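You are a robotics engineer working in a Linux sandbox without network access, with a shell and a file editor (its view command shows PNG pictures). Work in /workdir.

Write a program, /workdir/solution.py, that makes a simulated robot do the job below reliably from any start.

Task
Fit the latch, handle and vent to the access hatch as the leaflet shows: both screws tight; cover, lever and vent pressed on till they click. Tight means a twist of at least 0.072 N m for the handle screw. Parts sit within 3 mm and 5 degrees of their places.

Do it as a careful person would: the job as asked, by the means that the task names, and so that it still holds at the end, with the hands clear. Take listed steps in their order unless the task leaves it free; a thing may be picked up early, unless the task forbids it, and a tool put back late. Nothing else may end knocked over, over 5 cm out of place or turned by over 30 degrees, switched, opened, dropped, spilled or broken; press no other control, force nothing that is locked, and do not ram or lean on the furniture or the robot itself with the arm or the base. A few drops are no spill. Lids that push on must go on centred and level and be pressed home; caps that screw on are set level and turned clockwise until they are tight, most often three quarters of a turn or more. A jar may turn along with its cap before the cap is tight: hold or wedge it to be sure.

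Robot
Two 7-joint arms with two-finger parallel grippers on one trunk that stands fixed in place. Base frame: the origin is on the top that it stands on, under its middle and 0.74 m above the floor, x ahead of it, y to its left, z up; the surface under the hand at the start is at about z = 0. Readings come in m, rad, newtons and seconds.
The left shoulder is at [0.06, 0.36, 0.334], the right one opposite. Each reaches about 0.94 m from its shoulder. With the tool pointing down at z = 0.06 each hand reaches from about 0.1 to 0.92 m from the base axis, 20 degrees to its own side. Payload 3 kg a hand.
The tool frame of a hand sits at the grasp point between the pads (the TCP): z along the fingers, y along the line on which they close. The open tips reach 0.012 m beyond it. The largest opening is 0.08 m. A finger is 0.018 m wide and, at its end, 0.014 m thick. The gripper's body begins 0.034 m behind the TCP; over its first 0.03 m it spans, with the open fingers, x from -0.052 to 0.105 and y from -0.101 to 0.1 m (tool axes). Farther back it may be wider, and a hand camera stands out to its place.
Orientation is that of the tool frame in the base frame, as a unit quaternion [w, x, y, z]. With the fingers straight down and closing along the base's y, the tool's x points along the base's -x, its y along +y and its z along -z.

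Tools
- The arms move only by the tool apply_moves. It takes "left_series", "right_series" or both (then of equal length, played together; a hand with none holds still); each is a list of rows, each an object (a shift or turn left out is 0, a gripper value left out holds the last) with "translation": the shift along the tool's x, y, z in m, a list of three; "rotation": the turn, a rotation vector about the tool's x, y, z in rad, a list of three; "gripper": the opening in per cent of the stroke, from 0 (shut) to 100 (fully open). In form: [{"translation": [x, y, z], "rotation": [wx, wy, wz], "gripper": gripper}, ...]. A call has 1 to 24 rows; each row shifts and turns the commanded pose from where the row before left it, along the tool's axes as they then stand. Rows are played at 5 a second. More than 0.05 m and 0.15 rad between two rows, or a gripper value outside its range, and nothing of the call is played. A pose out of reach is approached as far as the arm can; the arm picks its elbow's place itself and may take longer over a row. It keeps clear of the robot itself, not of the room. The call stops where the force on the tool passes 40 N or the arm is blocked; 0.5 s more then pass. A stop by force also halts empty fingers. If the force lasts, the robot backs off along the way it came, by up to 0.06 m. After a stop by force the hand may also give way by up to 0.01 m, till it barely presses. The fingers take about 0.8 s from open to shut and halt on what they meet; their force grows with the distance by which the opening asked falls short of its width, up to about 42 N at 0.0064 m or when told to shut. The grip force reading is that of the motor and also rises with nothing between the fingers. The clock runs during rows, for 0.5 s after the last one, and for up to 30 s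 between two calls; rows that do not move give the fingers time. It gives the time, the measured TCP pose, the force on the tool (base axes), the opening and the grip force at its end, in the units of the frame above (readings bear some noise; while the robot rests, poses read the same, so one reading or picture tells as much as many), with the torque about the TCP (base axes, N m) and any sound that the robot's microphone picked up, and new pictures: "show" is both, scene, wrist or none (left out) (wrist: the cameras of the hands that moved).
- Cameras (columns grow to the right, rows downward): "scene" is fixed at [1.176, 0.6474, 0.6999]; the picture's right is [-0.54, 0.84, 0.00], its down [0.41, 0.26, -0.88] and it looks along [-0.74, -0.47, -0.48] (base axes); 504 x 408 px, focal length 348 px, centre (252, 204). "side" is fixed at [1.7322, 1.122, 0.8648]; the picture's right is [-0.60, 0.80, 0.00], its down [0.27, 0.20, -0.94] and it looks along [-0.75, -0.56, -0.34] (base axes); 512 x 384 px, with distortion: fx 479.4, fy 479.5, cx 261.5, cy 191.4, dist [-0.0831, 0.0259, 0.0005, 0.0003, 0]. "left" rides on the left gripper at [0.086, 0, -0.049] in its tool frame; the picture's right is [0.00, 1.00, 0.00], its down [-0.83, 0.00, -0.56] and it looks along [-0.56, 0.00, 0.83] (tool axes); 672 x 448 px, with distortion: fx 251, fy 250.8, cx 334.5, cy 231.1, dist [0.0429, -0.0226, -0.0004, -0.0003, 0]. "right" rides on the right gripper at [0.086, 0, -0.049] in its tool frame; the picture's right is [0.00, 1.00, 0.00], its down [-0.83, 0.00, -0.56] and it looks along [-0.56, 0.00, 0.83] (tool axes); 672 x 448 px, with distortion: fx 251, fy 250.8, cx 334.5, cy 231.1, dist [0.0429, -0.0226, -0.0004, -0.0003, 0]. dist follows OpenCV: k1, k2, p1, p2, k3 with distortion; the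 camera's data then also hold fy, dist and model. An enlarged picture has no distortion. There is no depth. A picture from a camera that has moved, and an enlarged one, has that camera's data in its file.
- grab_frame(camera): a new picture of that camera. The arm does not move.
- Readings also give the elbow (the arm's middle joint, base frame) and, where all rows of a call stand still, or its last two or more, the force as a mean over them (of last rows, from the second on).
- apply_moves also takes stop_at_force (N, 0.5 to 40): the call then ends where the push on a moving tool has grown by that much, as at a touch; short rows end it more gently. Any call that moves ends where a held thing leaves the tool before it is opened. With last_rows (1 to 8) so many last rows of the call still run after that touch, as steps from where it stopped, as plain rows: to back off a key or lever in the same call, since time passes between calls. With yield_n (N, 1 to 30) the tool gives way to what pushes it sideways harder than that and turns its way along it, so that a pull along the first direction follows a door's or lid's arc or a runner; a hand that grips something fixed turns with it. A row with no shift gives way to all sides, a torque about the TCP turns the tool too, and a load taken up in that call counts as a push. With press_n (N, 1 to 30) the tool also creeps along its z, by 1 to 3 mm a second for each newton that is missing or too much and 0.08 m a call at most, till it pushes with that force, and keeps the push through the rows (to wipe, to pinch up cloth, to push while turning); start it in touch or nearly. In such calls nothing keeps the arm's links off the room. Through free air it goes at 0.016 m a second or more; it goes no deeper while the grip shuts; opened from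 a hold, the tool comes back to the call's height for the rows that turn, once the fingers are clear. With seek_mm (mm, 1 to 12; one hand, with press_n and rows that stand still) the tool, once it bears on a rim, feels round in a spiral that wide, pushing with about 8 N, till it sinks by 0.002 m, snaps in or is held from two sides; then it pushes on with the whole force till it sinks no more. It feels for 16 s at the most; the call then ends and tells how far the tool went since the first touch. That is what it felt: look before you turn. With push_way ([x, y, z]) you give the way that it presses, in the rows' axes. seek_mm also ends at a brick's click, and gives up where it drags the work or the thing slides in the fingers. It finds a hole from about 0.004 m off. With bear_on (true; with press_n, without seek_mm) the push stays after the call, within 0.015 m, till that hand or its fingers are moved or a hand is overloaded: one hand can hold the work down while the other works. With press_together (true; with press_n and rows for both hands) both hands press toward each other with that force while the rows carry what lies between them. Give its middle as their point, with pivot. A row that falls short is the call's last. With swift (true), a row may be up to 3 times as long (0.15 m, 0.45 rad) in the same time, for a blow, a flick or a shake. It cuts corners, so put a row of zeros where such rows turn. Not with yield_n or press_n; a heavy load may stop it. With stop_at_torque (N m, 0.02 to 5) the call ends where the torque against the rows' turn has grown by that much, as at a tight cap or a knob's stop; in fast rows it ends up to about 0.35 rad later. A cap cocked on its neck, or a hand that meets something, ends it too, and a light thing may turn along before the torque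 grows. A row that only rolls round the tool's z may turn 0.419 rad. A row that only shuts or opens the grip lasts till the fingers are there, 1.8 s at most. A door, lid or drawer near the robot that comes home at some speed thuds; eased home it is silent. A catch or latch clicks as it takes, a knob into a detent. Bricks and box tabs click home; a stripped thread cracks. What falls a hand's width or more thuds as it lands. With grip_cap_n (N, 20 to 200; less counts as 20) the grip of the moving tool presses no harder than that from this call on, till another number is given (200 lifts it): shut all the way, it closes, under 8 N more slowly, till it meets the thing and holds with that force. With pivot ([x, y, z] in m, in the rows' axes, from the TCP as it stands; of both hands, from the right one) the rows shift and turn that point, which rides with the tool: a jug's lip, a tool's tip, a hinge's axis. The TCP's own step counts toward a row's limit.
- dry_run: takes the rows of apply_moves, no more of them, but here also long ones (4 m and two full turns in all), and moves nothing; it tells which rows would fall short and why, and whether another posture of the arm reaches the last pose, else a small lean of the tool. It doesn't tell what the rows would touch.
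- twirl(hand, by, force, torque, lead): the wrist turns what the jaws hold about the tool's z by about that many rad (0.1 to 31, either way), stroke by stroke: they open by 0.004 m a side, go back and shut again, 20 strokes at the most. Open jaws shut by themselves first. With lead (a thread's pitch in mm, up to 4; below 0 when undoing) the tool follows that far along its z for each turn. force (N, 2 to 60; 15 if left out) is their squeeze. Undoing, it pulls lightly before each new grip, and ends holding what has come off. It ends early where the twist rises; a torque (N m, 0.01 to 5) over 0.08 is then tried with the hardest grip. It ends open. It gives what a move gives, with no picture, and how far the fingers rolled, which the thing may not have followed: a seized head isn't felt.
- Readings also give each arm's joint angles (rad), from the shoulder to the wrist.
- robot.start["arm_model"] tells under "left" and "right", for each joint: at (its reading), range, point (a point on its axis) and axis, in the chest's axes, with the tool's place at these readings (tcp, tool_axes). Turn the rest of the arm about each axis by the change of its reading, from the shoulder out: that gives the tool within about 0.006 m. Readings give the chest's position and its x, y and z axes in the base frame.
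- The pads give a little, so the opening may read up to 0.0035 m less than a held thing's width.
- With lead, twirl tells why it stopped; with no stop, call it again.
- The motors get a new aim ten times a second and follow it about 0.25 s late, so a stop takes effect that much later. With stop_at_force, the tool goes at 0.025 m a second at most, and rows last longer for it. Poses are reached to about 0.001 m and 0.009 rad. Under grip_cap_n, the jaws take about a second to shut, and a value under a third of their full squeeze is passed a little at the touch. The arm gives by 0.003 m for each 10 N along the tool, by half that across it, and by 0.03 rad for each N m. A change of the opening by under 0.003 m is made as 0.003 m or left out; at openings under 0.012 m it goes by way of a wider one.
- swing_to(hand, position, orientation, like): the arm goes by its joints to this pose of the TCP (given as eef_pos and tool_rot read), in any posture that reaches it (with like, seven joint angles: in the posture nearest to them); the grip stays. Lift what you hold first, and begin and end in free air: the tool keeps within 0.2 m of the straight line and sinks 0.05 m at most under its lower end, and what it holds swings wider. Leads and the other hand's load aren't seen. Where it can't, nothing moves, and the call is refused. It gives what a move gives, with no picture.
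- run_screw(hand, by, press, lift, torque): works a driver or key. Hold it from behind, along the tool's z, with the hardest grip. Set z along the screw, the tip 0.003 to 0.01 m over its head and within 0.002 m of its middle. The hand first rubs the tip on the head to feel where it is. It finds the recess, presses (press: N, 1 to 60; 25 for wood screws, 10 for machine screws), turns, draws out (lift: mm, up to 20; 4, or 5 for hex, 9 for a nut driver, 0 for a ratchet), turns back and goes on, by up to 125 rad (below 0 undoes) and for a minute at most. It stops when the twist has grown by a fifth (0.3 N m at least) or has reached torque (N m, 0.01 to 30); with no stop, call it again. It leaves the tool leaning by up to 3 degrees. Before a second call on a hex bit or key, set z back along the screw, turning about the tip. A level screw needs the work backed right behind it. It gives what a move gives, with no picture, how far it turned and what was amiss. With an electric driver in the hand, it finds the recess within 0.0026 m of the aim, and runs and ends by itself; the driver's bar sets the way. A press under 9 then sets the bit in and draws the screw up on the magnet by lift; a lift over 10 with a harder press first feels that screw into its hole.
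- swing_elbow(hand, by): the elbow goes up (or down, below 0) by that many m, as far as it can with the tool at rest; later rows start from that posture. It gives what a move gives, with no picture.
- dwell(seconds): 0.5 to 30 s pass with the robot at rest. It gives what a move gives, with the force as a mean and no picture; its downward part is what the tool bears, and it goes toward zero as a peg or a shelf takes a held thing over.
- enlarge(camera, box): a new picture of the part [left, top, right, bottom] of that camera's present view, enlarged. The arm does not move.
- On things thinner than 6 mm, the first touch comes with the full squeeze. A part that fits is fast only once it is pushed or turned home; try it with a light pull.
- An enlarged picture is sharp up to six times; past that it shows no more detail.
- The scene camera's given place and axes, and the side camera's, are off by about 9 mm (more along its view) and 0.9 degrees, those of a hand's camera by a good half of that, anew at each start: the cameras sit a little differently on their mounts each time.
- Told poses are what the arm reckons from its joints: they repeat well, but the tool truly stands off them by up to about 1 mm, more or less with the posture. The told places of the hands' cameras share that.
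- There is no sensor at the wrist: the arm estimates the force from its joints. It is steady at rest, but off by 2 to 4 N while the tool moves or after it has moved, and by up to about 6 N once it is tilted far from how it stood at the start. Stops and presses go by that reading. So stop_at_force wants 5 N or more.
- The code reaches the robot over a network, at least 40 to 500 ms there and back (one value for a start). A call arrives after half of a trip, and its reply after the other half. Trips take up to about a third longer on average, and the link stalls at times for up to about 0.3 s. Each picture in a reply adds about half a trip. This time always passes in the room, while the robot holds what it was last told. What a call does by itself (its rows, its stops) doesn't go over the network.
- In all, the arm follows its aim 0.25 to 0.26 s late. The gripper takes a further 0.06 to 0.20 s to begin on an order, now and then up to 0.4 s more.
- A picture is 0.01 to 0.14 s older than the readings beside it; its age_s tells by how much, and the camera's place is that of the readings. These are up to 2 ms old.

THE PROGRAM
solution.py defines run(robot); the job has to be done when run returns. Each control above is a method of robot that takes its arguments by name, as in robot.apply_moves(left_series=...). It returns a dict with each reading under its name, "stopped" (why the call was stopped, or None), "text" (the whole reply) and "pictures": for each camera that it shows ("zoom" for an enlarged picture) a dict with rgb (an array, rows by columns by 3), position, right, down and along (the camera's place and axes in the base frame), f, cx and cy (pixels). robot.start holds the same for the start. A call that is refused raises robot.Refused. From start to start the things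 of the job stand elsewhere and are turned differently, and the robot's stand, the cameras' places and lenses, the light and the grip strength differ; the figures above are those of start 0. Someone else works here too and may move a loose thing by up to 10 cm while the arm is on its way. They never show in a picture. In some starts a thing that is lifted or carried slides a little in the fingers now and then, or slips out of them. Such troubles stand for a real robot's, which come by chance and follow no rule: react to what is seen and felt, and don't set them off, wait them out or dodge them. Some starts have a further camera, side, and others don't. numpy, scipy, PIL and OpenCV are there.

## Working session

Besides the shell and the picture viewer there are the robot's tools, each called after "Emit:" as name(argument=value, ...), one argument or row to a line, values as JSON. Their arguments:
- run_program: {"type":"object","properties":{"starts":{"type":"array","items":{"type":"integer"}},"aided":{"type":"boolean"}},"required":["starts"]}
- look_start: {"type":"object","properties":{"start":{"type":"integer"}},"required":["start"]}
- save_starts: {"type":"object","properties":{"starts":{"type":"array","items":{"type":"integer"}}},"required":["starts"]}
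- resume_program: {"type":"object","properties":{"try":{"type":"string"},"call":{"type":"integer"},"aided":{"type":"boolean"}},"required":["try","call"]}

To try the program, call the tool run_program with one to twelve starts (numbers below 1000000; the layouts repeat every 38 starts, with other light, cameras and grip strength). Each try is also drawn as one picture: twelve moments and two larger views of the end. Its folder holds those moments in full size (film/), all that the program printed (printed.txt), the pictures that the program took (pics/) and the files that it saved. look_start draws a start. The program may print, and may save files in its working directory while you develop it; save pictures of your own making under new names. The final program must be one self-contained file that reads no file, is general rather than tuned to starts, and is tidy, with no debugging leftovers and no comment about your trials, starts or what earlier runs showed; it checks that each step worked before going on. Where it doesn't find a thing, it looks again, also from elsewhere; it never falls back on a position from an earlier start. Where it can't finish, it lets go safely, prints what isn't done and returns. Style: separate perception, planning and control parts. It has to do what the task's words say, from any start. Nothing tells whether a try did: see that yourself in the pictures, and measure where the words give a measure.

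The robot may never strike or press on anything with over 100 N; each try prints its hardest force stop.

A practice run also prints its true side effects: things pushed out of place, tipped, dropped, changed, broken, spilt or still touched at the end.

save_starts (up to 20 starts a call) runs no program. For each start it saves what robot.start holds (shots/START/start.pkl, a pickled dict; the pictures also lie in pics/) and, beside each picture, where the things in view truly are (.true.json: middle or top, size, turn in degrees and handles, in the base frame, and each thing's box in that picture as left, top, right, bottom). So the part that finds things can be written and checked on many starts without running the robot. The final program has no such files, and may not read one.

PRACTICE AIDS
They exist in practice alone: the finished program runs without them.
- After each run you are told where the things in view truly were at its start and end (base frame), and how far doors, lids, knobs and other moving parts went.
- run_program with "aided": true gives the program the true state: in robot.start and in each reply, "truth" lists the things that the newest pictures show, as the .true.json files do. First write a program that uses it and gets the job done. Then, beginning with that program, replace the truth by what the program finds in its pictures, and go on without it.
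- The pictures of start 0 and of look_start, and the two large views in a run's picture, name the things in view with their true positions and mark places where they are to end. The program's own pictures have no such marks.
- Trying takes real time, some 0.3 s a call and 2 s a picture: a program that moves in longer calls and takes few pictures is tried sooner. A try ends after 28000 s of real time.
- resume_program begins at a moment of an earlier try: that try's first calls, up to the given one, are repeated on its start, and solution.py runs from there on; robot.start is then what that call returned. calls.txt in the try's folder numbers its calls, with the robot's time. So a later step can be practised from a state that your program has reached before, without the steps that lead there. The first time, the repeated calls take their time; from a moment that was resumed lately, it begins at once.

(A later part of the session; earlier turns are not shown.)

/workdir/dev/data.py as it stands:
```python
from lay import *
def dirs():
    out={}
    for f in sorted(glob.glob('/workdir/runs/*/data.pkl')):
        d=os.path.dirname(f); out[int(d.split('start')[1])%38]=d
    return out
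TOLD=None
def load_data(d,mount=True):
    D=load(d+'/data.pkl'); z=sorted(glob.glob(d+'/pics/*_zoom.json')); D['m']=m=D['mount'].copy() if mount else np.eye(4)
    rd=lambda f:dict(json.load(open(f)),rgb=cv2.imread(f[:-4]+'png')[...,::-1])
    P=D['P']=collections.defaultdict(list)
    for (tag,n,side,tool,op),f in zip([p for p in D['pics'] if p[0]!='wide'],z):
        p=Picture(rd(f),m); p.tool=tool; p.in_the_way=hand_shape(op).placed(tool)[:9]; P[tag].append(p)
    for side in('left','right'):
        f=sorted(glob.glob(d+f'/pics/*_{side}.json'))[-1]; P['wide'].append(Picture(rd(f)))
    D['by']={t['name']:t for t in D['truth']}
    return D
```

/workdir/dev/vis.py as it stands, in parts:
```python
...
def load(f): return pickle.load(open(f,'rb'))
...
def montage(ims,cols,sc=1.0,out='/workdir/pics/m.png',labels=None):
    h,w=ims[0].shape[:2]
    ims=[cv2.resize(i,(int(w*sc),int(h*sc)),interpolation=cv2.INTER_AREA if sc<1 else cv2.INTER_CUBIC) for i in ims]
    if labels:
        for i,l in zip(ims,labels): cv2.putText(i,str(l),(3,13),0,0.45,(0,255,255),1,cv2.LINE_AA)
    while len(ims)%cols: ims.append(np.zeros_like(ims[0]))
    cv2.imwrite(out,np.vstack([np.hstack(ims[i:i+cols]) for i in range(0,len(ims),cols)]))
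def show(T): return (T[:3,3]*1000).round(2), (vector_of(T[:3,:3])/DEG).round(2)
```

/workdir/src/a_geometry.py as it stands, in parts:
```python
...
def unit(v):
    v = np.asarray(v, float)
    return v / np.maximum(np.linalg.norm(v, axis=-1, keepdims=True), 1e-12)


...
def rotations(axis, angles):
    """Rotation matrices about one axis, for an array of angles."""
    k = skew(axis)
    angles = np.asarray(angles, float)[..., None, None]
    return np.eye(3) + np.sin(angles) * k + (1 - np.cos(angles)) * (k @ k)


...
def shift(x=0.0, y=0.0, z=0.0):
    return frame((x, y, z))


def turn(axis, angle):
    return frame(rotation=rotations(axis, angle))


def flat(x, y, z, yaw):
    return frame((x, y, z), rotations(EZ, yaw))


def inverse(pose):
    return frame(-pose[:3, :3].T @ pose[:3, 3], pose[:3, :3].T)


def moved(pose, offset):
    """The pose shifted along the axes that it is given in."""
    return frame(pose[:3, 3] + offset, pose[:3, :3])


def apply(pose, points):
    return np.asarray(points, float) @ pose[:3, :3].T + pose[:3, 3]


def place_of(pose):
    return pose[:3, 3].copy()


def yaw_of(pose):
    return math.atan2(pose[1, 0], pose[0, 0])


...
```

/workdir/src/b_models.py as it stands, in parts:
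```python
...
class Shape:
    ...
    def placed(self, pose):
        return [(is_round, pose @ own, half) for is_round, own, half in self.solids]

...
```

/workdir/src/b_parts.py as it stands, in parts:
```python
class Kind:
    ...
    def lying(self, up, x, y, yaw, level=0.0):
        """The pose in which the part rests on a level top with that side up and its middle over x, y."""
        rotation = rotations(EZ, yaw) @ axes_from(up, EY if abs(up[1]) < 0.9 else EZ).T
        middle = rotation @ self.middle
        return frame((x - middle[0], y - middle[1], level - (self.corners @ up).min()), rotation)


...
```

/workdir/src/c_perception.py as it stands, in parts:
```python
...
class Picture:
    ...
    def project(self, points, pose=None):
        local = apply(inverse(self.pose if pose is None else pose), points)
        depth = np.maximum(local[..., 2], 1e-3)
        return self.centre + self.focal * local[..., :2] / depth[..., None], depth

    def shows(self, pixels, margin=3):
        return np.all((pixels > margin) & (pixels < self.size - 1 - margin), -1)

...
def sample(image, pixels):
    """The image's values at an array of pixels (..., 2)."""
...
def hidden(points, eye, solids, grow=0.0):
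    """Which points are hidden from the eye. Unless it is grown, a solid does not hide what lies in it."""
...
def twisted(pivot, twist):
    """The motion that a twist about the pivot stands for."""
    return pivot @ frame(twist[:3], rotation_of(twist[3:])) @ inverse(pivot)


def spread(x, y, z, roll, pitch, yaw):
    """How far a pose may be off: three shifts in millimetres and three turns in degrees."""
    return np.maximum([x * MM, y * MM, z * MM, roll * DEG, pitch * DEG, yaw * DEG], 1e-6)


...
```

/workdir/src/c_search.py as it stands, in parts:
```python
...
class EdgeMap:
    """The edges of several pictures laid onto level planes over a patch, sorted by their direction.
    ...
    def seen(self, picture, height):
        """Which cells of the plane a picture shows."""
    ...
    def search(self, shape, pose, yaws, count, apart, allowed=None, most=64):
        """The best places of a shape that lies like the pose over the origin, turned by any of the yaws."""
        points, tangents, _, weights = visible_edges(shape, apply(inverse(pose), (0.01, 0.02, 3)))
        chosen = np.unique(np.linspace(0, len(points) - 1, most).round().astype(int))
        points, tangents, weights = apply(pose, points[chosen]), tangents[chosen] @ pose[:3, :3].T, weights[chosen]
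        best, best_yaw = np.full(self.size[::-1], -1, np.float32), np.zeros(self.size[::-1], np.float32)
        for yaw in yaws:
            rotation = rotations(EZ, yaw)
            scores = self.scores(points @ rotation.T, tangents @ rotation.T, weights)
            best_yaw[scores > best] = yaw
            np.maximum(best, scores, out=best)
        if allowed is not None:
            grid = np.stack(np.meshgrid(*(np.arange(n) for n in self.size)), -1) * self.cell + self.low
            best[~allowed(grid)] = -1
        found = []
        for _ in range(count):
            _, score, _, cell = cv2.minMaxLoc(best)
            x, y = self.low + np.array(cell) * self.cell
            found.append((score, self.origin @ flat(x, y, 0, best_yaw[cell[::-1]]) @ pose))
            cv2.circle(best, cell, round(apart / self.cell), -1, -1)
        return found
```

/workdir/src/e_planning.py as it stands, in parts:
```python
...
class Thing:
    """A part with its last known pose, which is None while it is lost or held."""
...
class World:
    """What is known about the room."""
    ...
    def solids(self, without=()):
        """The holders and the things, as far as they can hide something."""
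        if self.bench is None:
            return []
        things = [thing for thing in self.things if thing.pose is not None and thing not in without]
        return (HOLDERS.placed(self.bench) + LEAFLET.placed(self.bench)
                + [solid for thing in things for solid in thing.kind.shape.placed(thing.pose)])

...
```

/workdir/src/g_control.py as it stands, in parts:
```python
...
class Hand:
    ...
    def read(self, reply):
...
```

```bash
cd /workdir/dev; cat > t10.py <<'E'
from data import *
ds=dirs(); ims=[]; rng=np.random.default_rng(int(os.environ.get('SEED',0))); PERT=float(os.environ.get('PERT',0))
PATCH=np.array([[-.2,-.12],[.62,.3]])
for s in [int(a) for a in sys.argv[1:]] or range(38):
    D=load_data(ds[s],False); t0=time.time(); P=D['P']; w=World(); w.bench=D['bench0']@flat(*rng.normal(0,.007,2),0,rng.normal(0,.02))
    if PERT:
        true=load(ds[s]+'/cal.pkl')['mount']; E=twisted(np.eye(4),rng.normal(0,1,6)*spread(3,3,7,.4,.4,.4)*PERT)
        for p in P['tile']+P['recess']: p.told=p.told@true@inverse(E)
    w.things=[Thing('driver',DRIVER,w.bench@DRIVER_IN_HOLDER)]
    m=EdgeMap(P['tile'][:6],w.bench,PATCH,4*MM,w.solids(),slack=1)
    f=m.search(HATCH.shape,np.eye(4),np.arange(0,360,2)*DEG,2,.03,most=120)
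    MS=spread(4,4,9,.5,.5,.5)
    fits=[Fit(P['tile'][:6],HATCH.shape,f[0][1]@turn(EZ,a),spread(8,8,0,0,0,3),16*MM,w.solids(),mount_spread=MS) for a in(0,np.pi)]
    b=max(fits,key=lambda f:f.score); t1=time.time()-t0
    pose=b.pose; sc=[]
    for pics,reach in((P['tile'],25),(P['tile'],10),(P['tile']+P['recess'],6),(P['tile']+P['recess'],2)):
        g=Fit(pics,HATCH.shape,pose,spread(5,5,0,0,0,2),reach*MM,w.solids(),mount_spread=MS); D['m'][:]=D['m']@g.mount_change; pose=g.pose; sc.append(round(g.score,2))
    h=Thing('hatch',HATCH,pose); w.things.append(h); bl=HATCH.shape.placed(pose)+w.things[0].kind.shape.placed(w.things[0].pose)
    m=EdgeMap(P['tile'],w.bench,np.array([[-.12,-.1],[.16,.28]]),2*MM,bl)
    f2=m.search(HOLDERS,np.eye(4),np.arange(-5,5.1,.7)*DEG,1,.03,lambda g:np.linalg.norm(g,axis=-1)<.05,most=200)
    hb=Fit(P['tile'],HOLDERS,f2[0][1],spread(3,3,0,0,0,1),3*MM,bl)
    if not PERT or min(sc[-1],hb.score+.15)<.8: print(s,'%.2f %.2f | %.2f %.2f |'%(f[0][0],f[1][0],b.score,min(x.score for x in fits)),*sc,show(inverse(D['hatch'])@pose)[0][:2],show(D['m'])[0],'bench %.2f'%hb.score,(1000*hb.pose[:2,3]).round(1),round(yaw_of(hb.pose)/DEG,1),'%.1f %.1f'%(t1,time.time()-t0),show(E)[0] if PERT else '')
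    if not PERT: pickle.dump(dict(mount=D['m'],hatch=pose,bench=hb.pose),open(ds[s]+'/cal.pkl','wb'))
E
python3 t10.py | awk '$1==6||$1==8||$1==4||$1==16||$1==23||$11<0.85||$NF>99'; export OMP_NUM_THREADS=1; (PERT=1.5 SEED=1 python3 t10.py > o1 & PERT=1.5 SEED=2 python3 t10.py > o2; wait); echo; cat o1 o2
```

```text
4 0.49 0.23 | 0.92 0.61 | 0.92 0.92 0.92 0.92 [0.   0.01] [-0.4   4.15 -1.31] bench 0.69 [343.2  89.5] -0.0 0.6 2.4 
6 0.42 0.21 | 0.84 0.53 | 0.85 0.85 0.87 0.87 [-0.  0.] [ 0.08 -2.54 12.46] bench 0.70 [ 339.6 -284.5] -45.0 0.5 2.3 
8 0.32 0.20 | 0.88 0.53 | 0.88 0.88 0.89 0.89 [ 2.72 -0.07] [ 10.02   1.79 -17.6 ] bench 0.72 [ 343.1 -286.2] -45.0 0.6 2.6 
16 0.45 0.22 | 0.85 0.58 | 0.89 0.89 0.9 0.9 [-0.  0.] [-1.71 -3.51 -5.48] bench 0.75 [ 340.2 -354.9] -45.0 0.6 2.7 
23 0.39 0.22 | 0.92 0.63 | 0.9 0.9 0.91 0.91 [0. 0.] [ 1.29 -2.22 -0.04] bench 0.70 [292.9  90.6] 0.0 0.6 2.6 

3 0.32 0.18 | 0.84 0.61 | 0.78 0.78 0.68 0.68 [ 6.38 11.96] [0.99 4.19 0.72] bench 0.37 [249.2  77.9] -0.1 0.6 2.4 [ 9.53 -5.   -3.96]
19 0.46 0.23 | 0.88 0.64 | 0.87 0.87 0.87 0.87 [ 0. -0.] [-7.53  3.73 -6.03] bench 0.65 [293.3  91. ] 0.1 0.5 2.3 [-7.52  3.73 -6.03]
37 0.28 0.17 | 0.46 0.41 | 0.12 0.13 0.12 0.12 [ 42.82 -37.68] [-24.75  -5.11  -1.09] bench 0.30 [290.4 141.2] 0.3 0.6 2.4 [  2.18   7.2  -23.95]
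3 0.32 0.18 | 0.83 0.55 | 0.83 0.83 0.85 0.85 [ 0. -0.] [ 3.84  0.56 11.32] bench 0.64 [243.4  90.2] -0.1 0.6 2.4 [ 3.79  0.58 11.32]
19 0.31 0.20 | 0.62 0.53 | 0.87 0.87 0.87 0.87 [0.01 0.  ] [  4.67   2.3  -20.68] bench 0.65 [293.3  91. ] 0.1 0.5 2.3 [  4.69   2.29 -20.68]
```

```bash
cd /workdir/dev; cat >> data.py <<'E'
def cal_data(s):
    d=dirs()[s]; D=load_data(d,False); c=load(d+'/cal.pkl'); D['m'][:]=c['mount']; D['dir']=d
    w=D['w']=World(); w.bench=c['bench']; w.things=[Thing('hatch',HATCH,c['hatch']),Thing('driver',DRIVER,w.bench@DRIVER_IN_HOLDER)]
    return D
E
cat > t11.py <<'E'
from data import *
PATCH=np.array([[-.2,-.13],[.62,.3]])
def verify(pics,kind,pose,w,sp):
    pts=apply(pose,kind.corners); seen=[p for p in pics if p.shows(p.project(pts.mean(0))[0])]
    return Fit(seen,kind.shape,pose,sp,3*MM,w.solids()) if seen else None
for s in [int(a) for a in sys.argv[1:]] or range(38):
    D=cal_data(s); w=D['w']; P=D['P']; t0=time.time(); out=[]
    m=EdgeMap(P['tile'],w.bench,PATCH,1.5*MM,w.solids()); found={}
    for n,kind,yaws in(('vent',VENT,[0]),('cover',COVER,np.arange(0,90,4)),('plate',PLATE,np.arange(0,180,4)),('latch',LATCH,np.arange(0,360,3)),('cassette',CASSETTE,[0])):
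        def free(g):
            ok=np.ones(g.shape[:2],bool)
            for t in found.values(): ok&=np.linalg.norm(g-apply(inverse(w.bench),t.middle)[:2],axis=-1)>.02
            return ok
        c=m.search(kind.shape,kind.lying(EZ,0,0,0),np.array(yaws)*DEG,3,.02,free)
        fs=[verify(P['tile'],kind,p,w,spread(2,2,0,0,0,3)) for _,p in c]; fs=[(f.score if f else 0) for f in fs]
        tr=D['by'].get(NAMES[n]); e=[np.linalg.norm(apply(p,kind.middle)[:2]-tr['centre'][:2])*1000 if tr else -1 for _,p in c]
        found[n]=Thing(n,kind,c[0][1])
        out.append(f"{n[:3]} {c[0][0]:.2f}/{c[1][0]:.2f} {fs[0]:.2f}/{max(fs[1:]):.2f}"+(f" !{e[0]:.0f}" if not 0<=e[0]<3 else '')+(f" T{tr['tilt']}" if tr and tr['tilt'] else ''))
    print(s,' '.join(out),'%.1f'%(time.time()-t0))
E
export OMP_NUM_THREADS=1; (python3 t11.py $(seq 0 18) > o1 & python3 t11.py $(seq 19 37) > o2; wait); cat o1 o2
```

```text
0 ven 0.54/0.10 0.93/0.13 cov 0.67/0.26 0.76/0.28 pla 0.55/0.19 0.81/0.38 lat 0.55/0.32 0.74/0.38 cas 0.50/0.21 0.78/0.29 1.6
1 ven 0.53/0.10 0.93/0.18 cov 0.64/0.27 0.81/0.29 pla 0.56/0.20 0.89/0.41 lat 0.49/0.31 0.84/0.38 cas 0.45/0.20 0.78/0.30 1.6
2 ven 0.58/0.10 0.90/0.25 cov 0.66/0.23 0.76/0.39 pla 0.52/0.18 0.84/0.46 lat 0.47/0.28 0.87/0.51 cas 0.48/0.19 0.76/0.30 1.9
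3 ven 0.56/0.10 0.84/0.17 cov 0.58/0.33 0.64/0.42 pla 0.51/0.20 0.73/0.37 lat 0.44/0.27 0.80/0.60 cas 0.45/0.19 0.66/0.35 1.9
4 ven 0.59/0.11 0.90/0.18 cov 0.67/0.26 0.76/0.38 pla 0.51/0.19 0.88/0.32 lat 0.47/0.29 0.87/0.54 cas 0.45/0.26 0.68/0.30 1.7
5 ven 0.53/0.11 0.93/0.14 cov 0.64/0.30 0.84/0.46 pla 0.53/0.23 0.90/0.50 lat 0.53/0.32 0.90/0.44 cas 0.53/0.25 0.80/0.35 1.6
6 ven 0.56/0.10 0.92/0.16 cov 0.65/0.29 0.80/0.49 pla 0.53/0.21 0.86/0.33 lat 0.54/0.33 0.85/0.40 cas 0.50/0.22 0.74/0.30 !3 1.5
7 ven 0.54/0.11 0.91/0.19 cov 0.66/0.27 0.75/0.45 pla 0.54/0.20 0.82/0.37 lat 0.48/0.30 0.87/0.33 cas 0.44/0.18 0.71/0.32 1.9
8 ven 0.54/0.11 0.95/0.21 cov 0.67/0.29 0.82/0.39 !3 pla 0.50/0.19 0.86/0.36 !4 lat 0.53/0.31 0.89/0.45 !3 cas 0.47/0.12 0.76/0.31 !4 1.9
9 ven 0.53/0.10 0.94/0.19 cov 0.56/0.27 0.78/0.41 pla 0.55/0.20 0.89/0.51 lat 0.45/0.29 0.85/0.41 cas 0.47/0.21 0.79/0.36 1.8
10 ven 0.53/0.09 0.91/0.11 cov 0.65/0.29 0.79/0.43 pla 0.51/0.19 0.84/0.33 lat 0.53/0.33 0.87/0.42 cas 0.46/0.19 0.76/0.33 1.5
11 ven 0.53/0.11 0.93/0.19 cov 0.62/0.27 0.83/0.41 pla 0.53/0.20 0.85/0.49 lat 0.47/0.31 0.88/0.28 cas 0.44/0.19 0.77/0.30 1.6
12 ven 0.50/0.10 0.90/0.19 cov 0.65/0.24 0.79/0.35 pla 0.52/0.19 0.85/0.50 lat 0.50/0.30 0.82/0.35 cas 0.44/0.17 0.74/0.36 1.9
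13 ven 0.58/0.12 0.90/0.14 cov 0.65/0.37 0.79/0.40 pla 0.56/0.21 0.78/0.34 lat 0.53/0.34 0.87/0.53 cas 0.48/0.17 0.69/0.27 1.5
14 ven 0.54/0.11 0.94/0.19 cov 0.61/0.23 0.79/0.44 pla 0.47/0.19 0.85/0.51 lat 0.47/0.30 0.87/0.44 cas 0.48/0.24 0.76/0.38 1.7
15 ven 0.57/0.12 0.93/0.18 cov 0.69/0.28 0.82/0.43 pla 0.55/0.23 0.85/0.49 lat 0.53/0.34 0.91/0.42 cas 0.48/0.19 0.83/0.27 1.5
16 ven 0.54/0.11 0.92/0.20 cov 0.59/0.22 0.75/0.48 pla 0.42/0.19 0.84/0.45 lat 0.46/0.30 0.89/0.44 cas 0.39/0.14 0.81/0.30 1.9
17 ven 0.51/0.12 0.85/0.23 cov 0.58/0.25 0.76/0.59 pla 0.48/0.18 0.71/0.43 lat 0.41/0.29 0.80/0.48 cas 0.41/0.18 0.66/0.34 2.2
18 ven 0.58/0.09 0.92/0.17 cov 0.68/0.30 0.82/0.50 pla 0.53/0.22 0.76/0.33 lat 0.51/0.31 0.85/0.45 cas 0.47/0.16 0.76/0.21 1.5
19 ven 0.57/0.10 0.88/0.16 cov 0.64/0.27 0.69/0.52 pla 0.52/0.22 0.73/0.33 lat 0.52/0.32 0.76/0.37 cas 0.50/0.13 0.69/0.28 1.9
20 ven 0.57/0.13 0.90/0.17 cov 0.67/0.29 0.76/0.42 pla 0.53/0.21 0.75/0.43 lat 0.52/0.30 0.86/0.41 cas 0.46/0.19 0.68/0.34 1.8
21 ven 0.56/0.09 0.87/0.16 cov 0.68/0.30 0.75/0.44 pla 0.60/0.20 0.76/0.30 lat 0.53/0.32 0.81/0.37 cas 0.44/0.17 0.70/0.29 1.9
22 ven 0.60/0.11 0.90/0.16 cov 0.67/0.30 0.80/0.44 pla 0.55/0.19 0.79/0.44 lat 0.49/0.30 0.81/0.44 cas 0.50/0.18 0.75/0.30 1.7
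23 ven 0.58/0.09 0.91/0.18 cov 0.66/0.30 0.84/0.45 pla 0.56/0.20 0.79/0.46 lat 0.51/0.31 0.87/0.39 cas 0.45/0.18 0.83/0.29 1.6
24 ven 0.52/0.11 0.91/0.17 cov 0.67/0.24 0.80/0.33 pla 0.49/0.23 0.77/0.34 lat 0.51/0.34 0.80/0.40 cas 0.46/0.19 0.80/0.30 1.6
25 ven 0.54/0.14 0.93/0.17 cov 0.70/0.30 0.83/0.33 pla 0.56/0.23 0.86/0.40 lat 0.54/0.35 0.87/0.53 cas 0.52/0.17 0.85/0.29 1.5
26 ven 0.54/0.10 0.89/0.18 cov 0.66/0.28 0.81/0.39 pla 0.52/0.19 0.80/0.46 lat 0.44/0.30 0.80/0.25 cas 0.44/0.18 0.73/0.32 1.6
27 ven 0.54/0.10 0.94/0.19 cov 0.67/0.26 0.84/0.33 pla 0.50/0.22 0.89/0.50 lat 0.52/0.31 0.88/0.58 cas 0.47/0.20 0.77/0.33 1.7
28 ven 0.53/0.10 0.89/0.16 cov 0.69/0.28 0.77/0.35 pla 0.55/0.18 0.84/0.33 lat 0.53/0.29 0.79/0.37 cas 0.47/0.18 0.69/0.31 1.7
29 ven 0.52/0.10 0.88/0.19 cov 0.59/0.26 0.69/0.34 pla 0.51/0.18 0.82/0.48 lat 0.43/0.28 0.85/0.21 cas 0.45/0.20 0.77/0.34 2.0
30 ven 0.56/0.10 0.90/0.20 cov 0.62/0.29 0.81/0.46 pla 0.49/0.20 0.80/0.36 lat 0.43/0.34 0.85/0.40 cas 0.45/0.21 0.71/0.36 1.9
31 ven 0.57/0.11 0.87/0.14 cov 0.65/0.27 0.72/0.41 pla 0.51/0.20 0.73/0.35 lat 0.53/0.31 0.80/0.41 cas 0.46/0.14 0.69/0.33 1.6
32 ven 0.55/0.10 0.93/0.20 cov 0.69/0.31 0.79/0.39 pla 0.57/0.23 0.83/0.47 lat 0.50/0.32 0.84/0.56 cas 0.50/0.16 0.76/0.32 1.7
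33 ven 0.55/0.10 0.88/0.17 cov 0.64/0.32 0.71/0.34 pla 0.55/0.20 0.79/0.45 lat 0.48/0.28 0.74/0.44 cas 0.43/0.19 0.74/0.32 1.5
34 ven 0.53/0.11 0.93/0.16 cov 0.65/0.30 0.88/0.43 pla 0.50/0.21 0.91/0.51 lat 0.51/0.31 0.88/0.42 cas 0.50/0.23 0.78/0.37 1.6
35 ven 0.56/0.11 0.90/0.18 cov 0.63/0.25 0.78/0.38 pla 0.53/0.18 0.79/0.52 lat 0.53/0.33 0.84/0.41 cas 0.43/0.19 0.72/0.31 1.5
36 ven 0.55/0.10 0.93/0.16 cov 0.62/0.28 0.79/0.47 pla 0.51/0.20 0.85/0.53 lat 0.51/0.31 0.88/0.41 cas 0.42/0.17 0.77/0.31 1.4
37 ven 0.53/0.14 0.88/0.17 cov 0.59/0.27 0.70/0.44 pla 0.50/0.18 0.80/0.46 lat 0.52/0.29 0.85/0.38 cas 0.44/0.19 0.66/0.31 1.8
```

```bash
cd /workdir/dev; cat > t12.py <<'E'
from data import *
PATCH=np.array([[-.2,-.13],[.62,.3]])
def verify(pics,kind,pose,w,sp,reach=3):
    pts=apply(pose,kind.corners); seen=[p for p in pics if p.shows(p.project(pts.mean(0))[0])]
    return Fit(seen,kind.shape,pose,sp,reach*MM,w.solids()) if seen else None
ims=[]
for s in [int(a) for a in sys.argv[1:]] or range(38):
    D=cal_data(s); w=D['w']; P=D['P']; t0=time.time(); out=[]
    m=EdgeMap(P['tile'],w.bench,PATCH,1.5*MM,w.solids()); found={}
    for n,kind,yaws in(('vent',VENT,[0]),('cover',COVER,np.arange(0,90,4)),('plate',PLATE,np.arange(0,180,4)),('latch',LATCH,np.arange(0,360,3)),('cassette',CASSETTE,[0])):
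        c=m.search(kind.shape,kind.lying(EZ,0,0,0),np.array(yaws)*DEG,1,.02)
        found[n]=Thing(n,kind,verify(P['tile'],kind,c[0][1],w,spread(2,2,0,0,0,3)).pose)
    w.things+=found.values(); t0=time.time()
    m=EdgeMap(P['tile'],w.bench,PATCH,1*MM,w.solids())
    c=m.search(SCREW.shape,SCREW.lying(SCREW.ups[0],0,0,0),np.arange(0,360,10)*DEG,8,.012,most=48)
    tr=[t for t in D['truth'] if t['name']=='handle screw']; res=[]
    for sc,p in c:
        mid=apply(p,SCREW.middle); fs=[verify(P['tile'],SCREW,moved(flat(*mid,a)@shift(*-mid)@p,0),w,spread(2,2,0,0,0,8),2) for a in(0,np.pi)]; fs=[f for f in fs if f]
        if not fs: continue
        f=max(fs,key=lambda f:f.score); e=min(np.linalg.norm(apply(f.pose,SCREW.middle)[:2]-t['centre'][:2]) for t in tr)*1000
        res.append((sc,f,e,min(x.score for x in fs)))
    print(s,len(tr),' '.join(f"{'*' if e<5 else ''}{sc:.2f}/{f.score:.2f}"+(f"({o:.2f})" if e<5 else '') for sc,f,e,o in res[:6]),[t['tilt'] for t in tr if t['tilt']!=83],'%.1f'%(time.time()-t0))
    pickle.dump({k:t.pose for k,t in found.items()}|{f'screw{i}':f.pose for i,f in enumerate([f for _,f,e,_ in res if e<5][:2])},open(D['dir']+'/found.pkl','wb'))
E
export OMP_NUM_THREADS=1; (python3 t12.py $(seq 0 18) > o1 & python3 t12.py $(seq 19 37) > o2; wait); cat o1 o2
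```

```text
0 2 0.33/0.58 0.32/0.60 0.31/0.56 0.31/0.50 0.31/0.50 0.30/0.63 [] 0.8
1 2 0.34/0.55 0.33/0.51 0.31/0.54 0.31/0.54 0.30/0.50 0.30/0.50 [] 0.7
2 2 0.35/0.59 0.34/0.63 0.33/0.62 0.33/0.62 *0.32/0.63(0.51) 0.32/0.68 [] 0.8
3 2 0.33/0.59 0.32/0.58 0.32/0.61 0.31/0.51 0.31/0.73 0.30/0.53 [] 0.9
4 2 0.33/0.47 0.32/0.64 0.32/0.45 0.31/0.44 0.31/0.41 0.31/0.61 [] 0.7
5 2 *0.35/0.69(0.61) 0.33/0.62 0.33/0.56 0.31/0.66 0.31/0.60 0.30/0.63 [] 0.7
6 2 0.37/0.57 0.36/0.56 0.36/0.58 0.35/0.53 0.35/0.59 0.35/0.58 [] 0.7
7 2 0.33/0.39 0.31/0.56 0.30/0.47 0.30/0.53 0.30/0.50 0.30/0.56 [] 0.8
8 2 0.33/0.55 0.32/0.47 0.31/0.49 0.31/0.52 0.31/0.51 0.31/0.46 [] 0.9
9 2 0.32/0.60 0.32/0.62 0.32/0.48 0.31/0.62 0.31/0.57 0.31/0.57 [] 0.9
10 2 *0.33/0.61(0.52) 0.32/0.69 0.31/0.58 0.31/0.60 0.31/0.60 0.31/0.56 [] 0.6
11 2 *0.32/0.63(0.54) 0.32/0.58 0.31/0.54 0.31/0.48 0.30/0.56 0.30/0.48 [] 0.8
12 2 0.32/0.62 0.30/0.55 0.29/0.54 0.29/0.57 0.29/0.51 0.29/0.45 [] 0.8
13 2 0.34/0.62 0.33/0.65 0.33/0.49 0.32/0.59 0.32/0.56 0.32/0.65 [] 0.6
14 2 0.33/0.58 0.32/0.61 0.31/0.64 0.30/0.52 0.30/0.61 0.30/0.64 [79] 0.9
15 2 0.33/0.51 *0.33/0.76(0.62) 0.33/0.48 0.32/0.58 0.32/0.63 *0.32/0.65(0.57) [] 0.8
16 2 0.33/0.60 0.33/0.55 0.33/0.48 0.32/0.53 0.32/0.53 0.31/0.50 [] 0.9
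17 2 0.31/0.63 0.29/0.52 0.28/0.53 0.28/0.58 0.28/0.42 0.28/0.54 [] 1.0
18 2 0.34/0.53 0.33/0.55 0.33/0.57 0.33/0.62 0.33/0.50 0.33/0.52 [] 0.7
19 2 0.33/0.56 0.31/0.48 0.30/0.43 0.29/0.37 0.29/0.43 0.29/0.40 [] 0.8
20 2 0.34/0.66 0.33/0.61 0.33/0.56 *0.33/0.63(0.49) 0.33/0.62 0.32/0.58 [] 0.8
21 2 0.32/0.47 0.31/0.55 0.30/0.59 0.30/0.60 0.30/0.44 0.30/0.51 [] 0.8
22 2 0.37/0.67 0.35/0.60 0.34/0.56 0.34/0.67 0.33/0.66 0.33/0.63 [] 0.8
23 2 *0.32/0.54(0.49) 0.31/0.59 0.31/0.59 0.30/0.43 0.30/0.56 0.30/0.52 [] 0.7
24 2 0.37/0.53 0.34/0.54 0.33/0.53 0.32/0.48 0.32/0.51 0.32/0.53 [] 0.7
25 2 0.34/0.64 0.34/0.63 0.33/0.61 0.32/0.51 0.32/0.59 0.32/0.52 [] 0.8
26 2 0.32/0.48 0.32/0.42 0.32/0.39 0.31/0.39 0.29/0.41 0.29/0.47 [] 0.7
27 2 0.32/0.51 0.32/0.53 0.32/0.40 *0.32/0.68(0.55) 0.31/0.39 0.31/0.41 [] 0.9
28 2 0.32/0.59 0.30/0.57 0.30/0.60 0.30/0.51 0.29/0.47 0.29/0.45 [] 0.8
29 2 *0.34/0.67(0.57) 0.31/0.48 0.31/0.66 0.31/0.49 0.30/0.55 0.29/0.65 [] 0.8
30 2 0.32/0.66 0.30/0.60 0.30/0.61 0.30/0.63 0.29/0.59 0.29/0.55 [] 0.9
31 2 0.31/0.47 0.29/0.58 0.29/0.46 0.28/0.42 0.28/0.49 0.28/0.43 [] 0.7
32 2 0.35/0.56 0.33/0.63 *0.33/0.65(0.55) 0.32/0.53 0.32/0.39 0.31/0.54 [] 0.7
33 2 0.33/0.57 0.31/0.58 *0.31/0.55(0.51) 0.31/0.47 0.31/0.55 0.30/0.57 [] 0.8
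34 2 0.41/0.64 0.38/0.64 0.35/0.67 0.33/0.53 0.32/0.50 0.31/0.64 [] 0.7
35 2 *0.32/0.63(0.50) 0.31/0.62 0.31/0.52 0.31/0.49 0.31/0.46 0.30/0.50 [] 0.7
36 2 0.38/0.63 0.38/0.62 0.38/0.63 0.37/0.57 0.37/0.54 0.37/0.53 [] 0.6
37 2 0.33/0.60 0.32/0.60 0.32/0.62 0.32/0.58 0.31/0.62 0.31/0.62 [] 0.8
```

```bash
cd /workdir/dev; cat > t13.py <<'E'
from data import *
ims=[];lab=[]
for s in range(0,38,2):
    D=cal_data(s); w=D['w']
    for t in [t for t in D['truth'] if t['name']=='handle screw']:
        c=np.array(t['centre']); k=0
        ps=[p for p in D['P']['tile'] if p.shows(p.project(c)[0],10) and not hidden(c[None],place_of(p.pose),w.solids()+p.in_the_way)[0]]
        g=np.stack(np.meshgrid(np.linspace(-.025,.025,100),np.linspace(.025,-.025,100),[0]),-1)[:,:,0]@w.bench[:3,:3].T+c
        for p in (ps+[None]*3)[:3]:
            ims.append(np.zeros((100,100,3),'u1') if p is None else np.clip(sample(p.rgb[...,::-1].copy(),p.project(g)[0])*1.3,0,255).astype('u1')); lab.append(f'{s} n{len(ps)}' if k==0 else ''); k+=1
montage(ims,18,1.05,labels=lab)
E
python3 t13.py
```

```text
(no output)
```

View /workdir/pics/m.png

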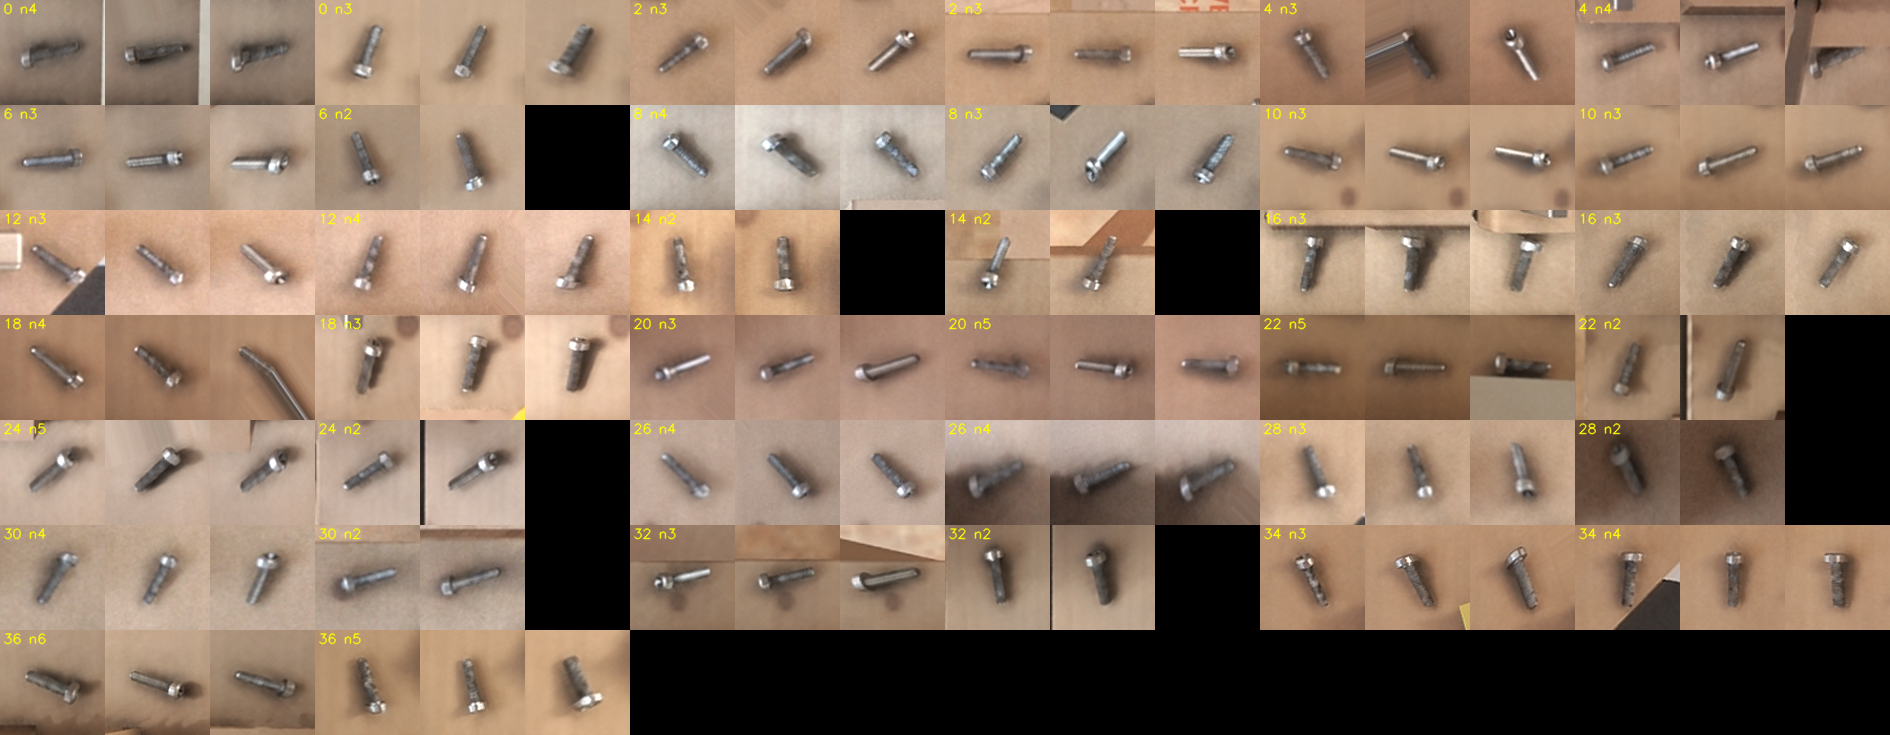

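```bash
cd /workdir; cat >> src/c_search.py <<'E'

    def spots(self, height):
        """How much each cell of a plane stands out from its surroundings, in all pictures that show it."""
        total, count = np.zeros((2, *self.size[::-1]), np.float32)
        width = 2 * round(13 * MM / self.cell) + 1
        for picture in self.pictures:
            mask = self.seen(picture, height)
            x, y, w, h = cv2.boundingRect(mask)
            if w * h:
                grid = np.stack(np.meshgrid(np.arange(x, x + w), np.arange(y, y + h)), -1) * self.cell + self.low
                pixels = picture.project(apply(self.origin, np.dstack([grid, np.full((h, w), height)])))[0]
                tones = sample(picture.tones, pixels)
                levels = np.clip((tones - (2, -1, -1)) * (70, 110, 110), 0, 255)
                step = (levels - cv2.medianBlur(levels.astype(np.uint8), width)) / (70, 110, 110)
                contrast = np.clip(-step[..., 1] / 0.3, 0, 0.75) + np.clip(np.abs(step[..., 0]) / 0.9, 0, 0.6)
                total[y:y + h, x:x + w] += np.minimum(contrast, 1) * mask[y:y + h, x:x + w]
                count += mask
        return total / (count + 0.3)

    def search_screws(self, level, count):
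        """The best places of spots that look like a screw lying at that level."""
        spots = cv2.GaussianBlur(self.spots(level + 3 * MM), (0, 0), 0.6 * MM / self.cell)
        lying = SCREW.lying(SCREW.ups[0], 0, 0, 0, level)
        axis = unit(lying[:3, 2] * (1, 1, 0))
        basis = np.array([axis, np.cross(EZ, axis)]) * MM

        def mean_at(rotation, places):
            steps = np.round(np.array(places) @ basis @ rotation.T / self.cell).astype(int) + margin
            return sum(padded[y:y + self.size[1], x:x + self.size[0]] for x, y, _ in steps) / len(places)

        margin = round(22 * MM / self.cell)
        padded = np.pad(spots, margin)
        best, best_yaw = np.full((2, *self.size[::-1]), -1, np.float32)
        for yaw in np.arange(36) * 10 * DEG:
            rotation = rotations(EZ, yaw)
            inner = [mean_at(rotation, [(x + dx, 0) for dx in (-2.5, 0, 2.5)]) for x in (-8.5, 0, 8)]
            head = mean_at(rotation, [(10.5, -3.2), (10.5, 3.2)]) - mean_at(rotation, [(-10.5, -3.6), (-10.5, 3.6)])
            ends = [mean_at(rotation, [(side * x, y) for x in (17, 19) for y in (-1, 1)]) for side in (-1, 1)]
            sides = [mean_at(rotation, [(x, side * 7.5) for x in (-11, -6, -1, 4)]) for side in (-1, 1)]
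            scores = (0.5 * np.min(inner, 0) + 0.5 * np.mean(inner, 0) + 0.2 * head
                      - 0.7 * np.max(ends, 0) - 0.35 * sum(sides))
            best_yaw[scores > best] = yaw
            np.maximum(best, scores, out=best)
        return self.peaks(best, best_yaw, lying, count, 14 * MM)
E
python3 - <<'E'
p='/workdir/src/c_search.py'; s=open(p).read()
s=s.replace('''            best[~allowed(grid)] = -1
        found = []
''','''            best[~allowed(grid)] = -1
        return self.peaks(best, best_yaw, pose, count, apart)

    def peaks(self, best, best_yaw, pose, count, apart):
        found = []
''')
open(p,'w').write(s)
p='/workdir/dev/t12.py'; s=open(p).read()
s=s.replace("m.search(SCREW.shape,SCREW.lying(SCREW.ups[0],0,0,0),np.arange(0,360,10)*DEG,8,.012,most=48)","m.search_screws(0,5)")
s=s.replace("f=max(fs,key=lambda f:f.score); e=","f=fs[0]; e=").replace("min(x.score for x in fs)","fs[1].score")
open(p,'w').write(s)
E
cd dev; export OMP_NUM_THREADS=1; (python3 t12.py $(seq 0 18) > o1 & python3 t12.py $(seq 19 37) > o2; wait); cat o1 o2
```

```text
0 2 *0.75/0.57(0.54) 0.64/0.39 *0.63/0.64(0.59) 0.52/0.68 0.45/0.47 [] 0.8
1 2 *0.75/0.62(0.58) *0.73/0.59(0.54) 0.69/0.34 0.38/0.52 0.34/0.42 [] 0.7
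2 2 *0.77/0.56(0.58) *0.77/0.65(0.55) 0.65/0.47 0.43/0.48 0.40/0.49 [] 0.7
3 2 *0.76/0.57(0.52) 0.62/0.48 0.53/0.43 *0.51/0.70(0.59) 0.37/0.48 [] 0.7
4 2 *0.75/0.57(0.52) 0.71/0.36 *0.67/0.62(0.56) 0.61/0.46 0.45/0.47 [] 0.7
5 2 0.65/0.43 *0.58/0.69(0.57) *0.50/0.59(0.52) 0.45/0.49 0.34/0.55 [] 0.7
6 2 *0.75/0.64(0.60) *0.70/0.53(0.53) 0.63/0.37 0.49/0.49 0.42/0.54 [] 0.6
7 2 *0.80/0.60(0.56) 0.64/0.41 *0.54/0.71(0.59) 0.42/0.59 0.38/0.37 [] 0.7
8 2 *0.75/0.55(0.50) 0.73/0.44 *0.71/0.59(0.54) 0.47/0.44 0.45/0.44 [] 0.8
9 2 *0.69/0.58(0.58) *0.66/0.56(0.55) 0.60/0.47 0.41/0.46 0.36/0.52 [] 0.8
10 2 *0.76/0.65(0.60) *0.67/0.55(0.50) 0.64/0.36 0.43/0.44 0.41/0.43 [] 0.8
11 2 *0.72/0.63(0.51) *0.69/0.65(0.57) 0.64/0.39 0.47/0.57 0.41/0.35 [] 0.7
12 2 0.69/0.48 *0.67/0.65(0.59) *0.67/0.67(0.59) 0.41/0.59 0.35/0.41 [] 0.7
13 2 0.73/0.35 *0.69/0.54(0.54) *0.49/0.57(0.45) 0.39/0.53 0.39/0.50 [] 0.8
14 2 *0.84/0.57(0.60) *0.69/0.69(0.59) 0.66/0.50 0.56/0.43 0.48/0.38 [79] 0.7
15 2 *0.67/0.76(0.58) 0.66/0.44 *0.64/0.57(0.60) 0.43/0.49 0.43/0.59 [] 0.6
16 2 *0.80/0.60(0.58) *0.73/0.56(0.60) 0.62/0.48 0.50/0.51 0.49/0.60 [] 0.6
17 2 *0.67/0.61(0.60) 0.65/0.47 *0.49/0.57(0.53) 0.48/0.62 0.41/0.54 [] 0.7
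18 2 0.74/0.37 *0.72/0.57(0.53) *0.63/0.66(0.63) 0.49/0.54 0.47/0.56 [] 0.7
19 2 *0.76/0.57(0.55) *0.72/0.48(0.46) 0.64/0.32 0.58/0.38 0.46/0.57 [] 0.7
20 2 *0.78/0.53(0.49) *0.71/0.62(0.50) 0.67/0.41 0.41/0.49 0.40/0.38 [] 0.7
21 2 *0.68/0.59(0.55) *0.65/0.58(0.49) 0.63/0.38 0.55/0.59 0.36/0.34 [] 0.8
22 2 *0.72/0.53(0.51) 0.69/0.47 *0.65/0.74(0.60) 0.59/0.42 0.46/0.30 [] 0.7
23 2 *0.85/0.54(0.49) *0.67/0.63(0.57) 0.63/0.42 0.56/0.50 0.43/0.48 [] 0.8
24 2 *0.70/0.61(0.48) 0.65/0.38 0.59/0.53 *0.58/0.69(0.60) 0.45/0.61 [] 0.8
25 2 0.66/0.38 *0.55/0.66(0.57) *0.53/0.57(0.54) 0.53/0.60 0.44/0.39 [] 0.7
26 2 *0.75/0.56(0.47) 0.64/0.44 *0.50/0.54(0.48) 0.38/0.54 0.33/0.52 [] 0.8
27 2 *0.72/0.61(0.54) *0.64/0.68(0.57) 0.57/0.39 0.52/0.46 0.44/0.61 [] 0.8
28 2 *0.81/0.65(0.55) 0.65/0.48 *0.62/0.66(0.60) 0.52/0.58 0.39/0.59 [] 0.7
29 2 *0.72/0.63(0.59) *0.72/0.57(0.57) 0.65/0.47 0.50/0.62 0.42/0.61 [] 0.8
30 2 *0.77/0.63(0.57) 0.61/0.46 *0.61/0.53(0.50) 0.49/0.58 0.42/0.58 [] 0.7
31 2 *0.84/0.62(0.60) *0.63/0.60(0.54) 0.63/0.36 0.52/0.58 0.43/0.50 [] 0.7
32 2 *0.67/0.67(0.67) *0.66/0.61(0.55) 0.64/0.40 0.54/0.49 0.45/0.54 [] 0.6
33 2 *0.75/0.61(0.56) *0.71/0.57(0.50) 0.64/0.35 0.52/0.52 0.49/0.59 [] 0.7
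34 2 *0.81/0.63(0.58) *0.81/0.66(0.61) 0.68/0.29 0.66/0.39 0.54/0.51 [] 0.7
35 2 *0.78/0.59(0.53) *0.69/0.60(0.51) 0.62/0.40 0.44/0.59 0.42/0.48 [] 0.7
36 2 *0.84/0.61(0.57) 0.73/0.39 *0.66/0.61(0.53) 0.61/0.67 0.47/0.52 [] 0.7
37 2 *0.76/0.62(0.57) *0.68/0.55(0.47) 0.66/0.43 0.50/0.61 0.41/0.49 [] 0.7
```

```bash
cd /workdir/dev; cat > t13.py <<'E'
from data import *
PATCH=np.array([[-.2,-.13],[.62,.3]])
ims=[];lab=[]
for s in range(0,38,2):
    D=cal_data(s); w=D['w']; f=load(D['dir']+'/found.pkl'); w.things+=[Thing(n,globals()[n.upper()],p) for n,p in f.items() if n[:5]!='screw']+[Thing('s',SPINDLE,w.bench@SPINDLE_IN_HOLDER)]
    m=EdgeMap(D['P']['tile'],w.bench,PATCH,1*MM,w.solids()); tr=[t for t in D['truth'] if t['name']=='handle screw']
    for sc,P in m.search_screws(0,5):
        c=apply(P,SCREW.middle)
        if min(np.linalg.norm(c[:2]-t['centre'][:2]) for t in tr)<.005 or sc<.47: continue
        ps=[p for p in D['P']['tile'] if p.shows(p.project(c)[0],10) and not hidden(c[None],place_of(p.pose),w.solids()+p.in_the_way)[0]]; k=0
        g=np.stack(np.meshgrid(np.linspace(-.035,.035,100),np.linspace(.035,-.035,100),[0]),-1)[:,:,0]@w.bench[:3,:3].T+c
        for p in (ps+[None]*3)[:3]:
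            ims.append(np.zeros((100,100,3),'u1') if p is None else np.clip(sample(p.rgb[...,::-1].copy(),p.project(g)[0])*1.3,0,255).astype('u1')); lab.append([f'{s} {sc:.2f} n{len(ps)}',(apply(inverse(w.bench),c)[:2]*1000).round().astype(int).tolist(),''][k]); k+=1
montage(ims,18,1.05,labels=lab)
E
python3 t13.py
```

```text
(no output)
```

View /workdir/pics/m.png

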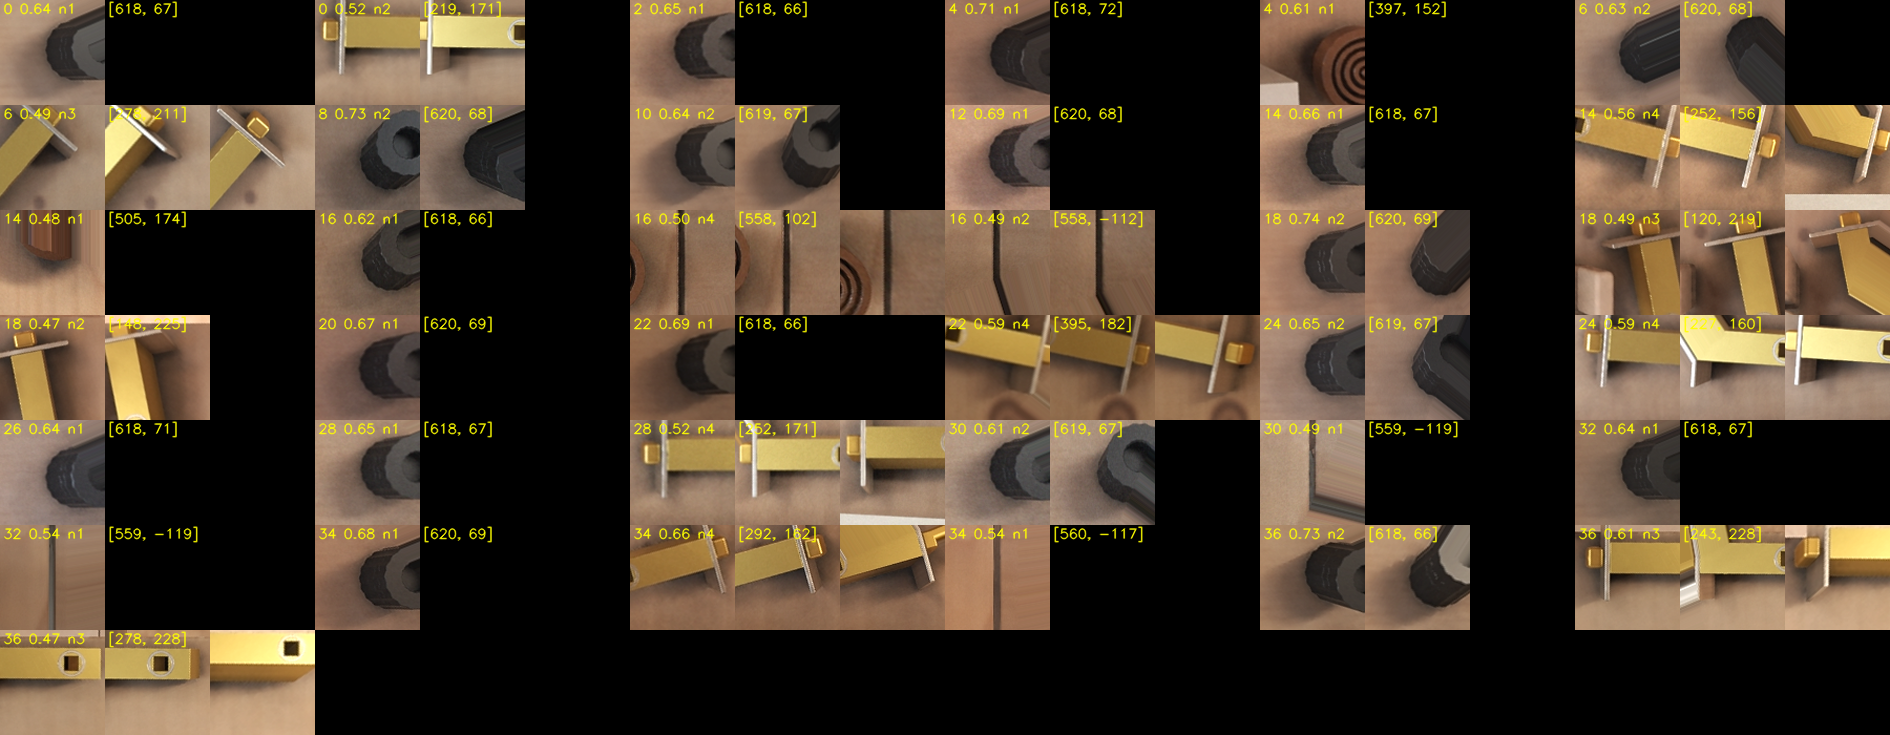

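```bash
cd /workdir/dev; cat > t14.py <<'E'
from data import *
ims=[];lab=[]
for s in range(38):
    D=cal_data(s); t=D['by'][NAMES['lever']]; p=(D['P']['lever'] or D['P']['tile'])[0]
    ims.append(np.clip(p.rgb[...,::-1]*1.3,0,255).astype('u1')); lab.append(f"{s} t{t['tilt']} z{t['foot_top_z']} n{len(D['P']['lever'])}")
montage(ims,7,.41,labels=lab)
E
python3 t14.py
```

```text
(no output)
```

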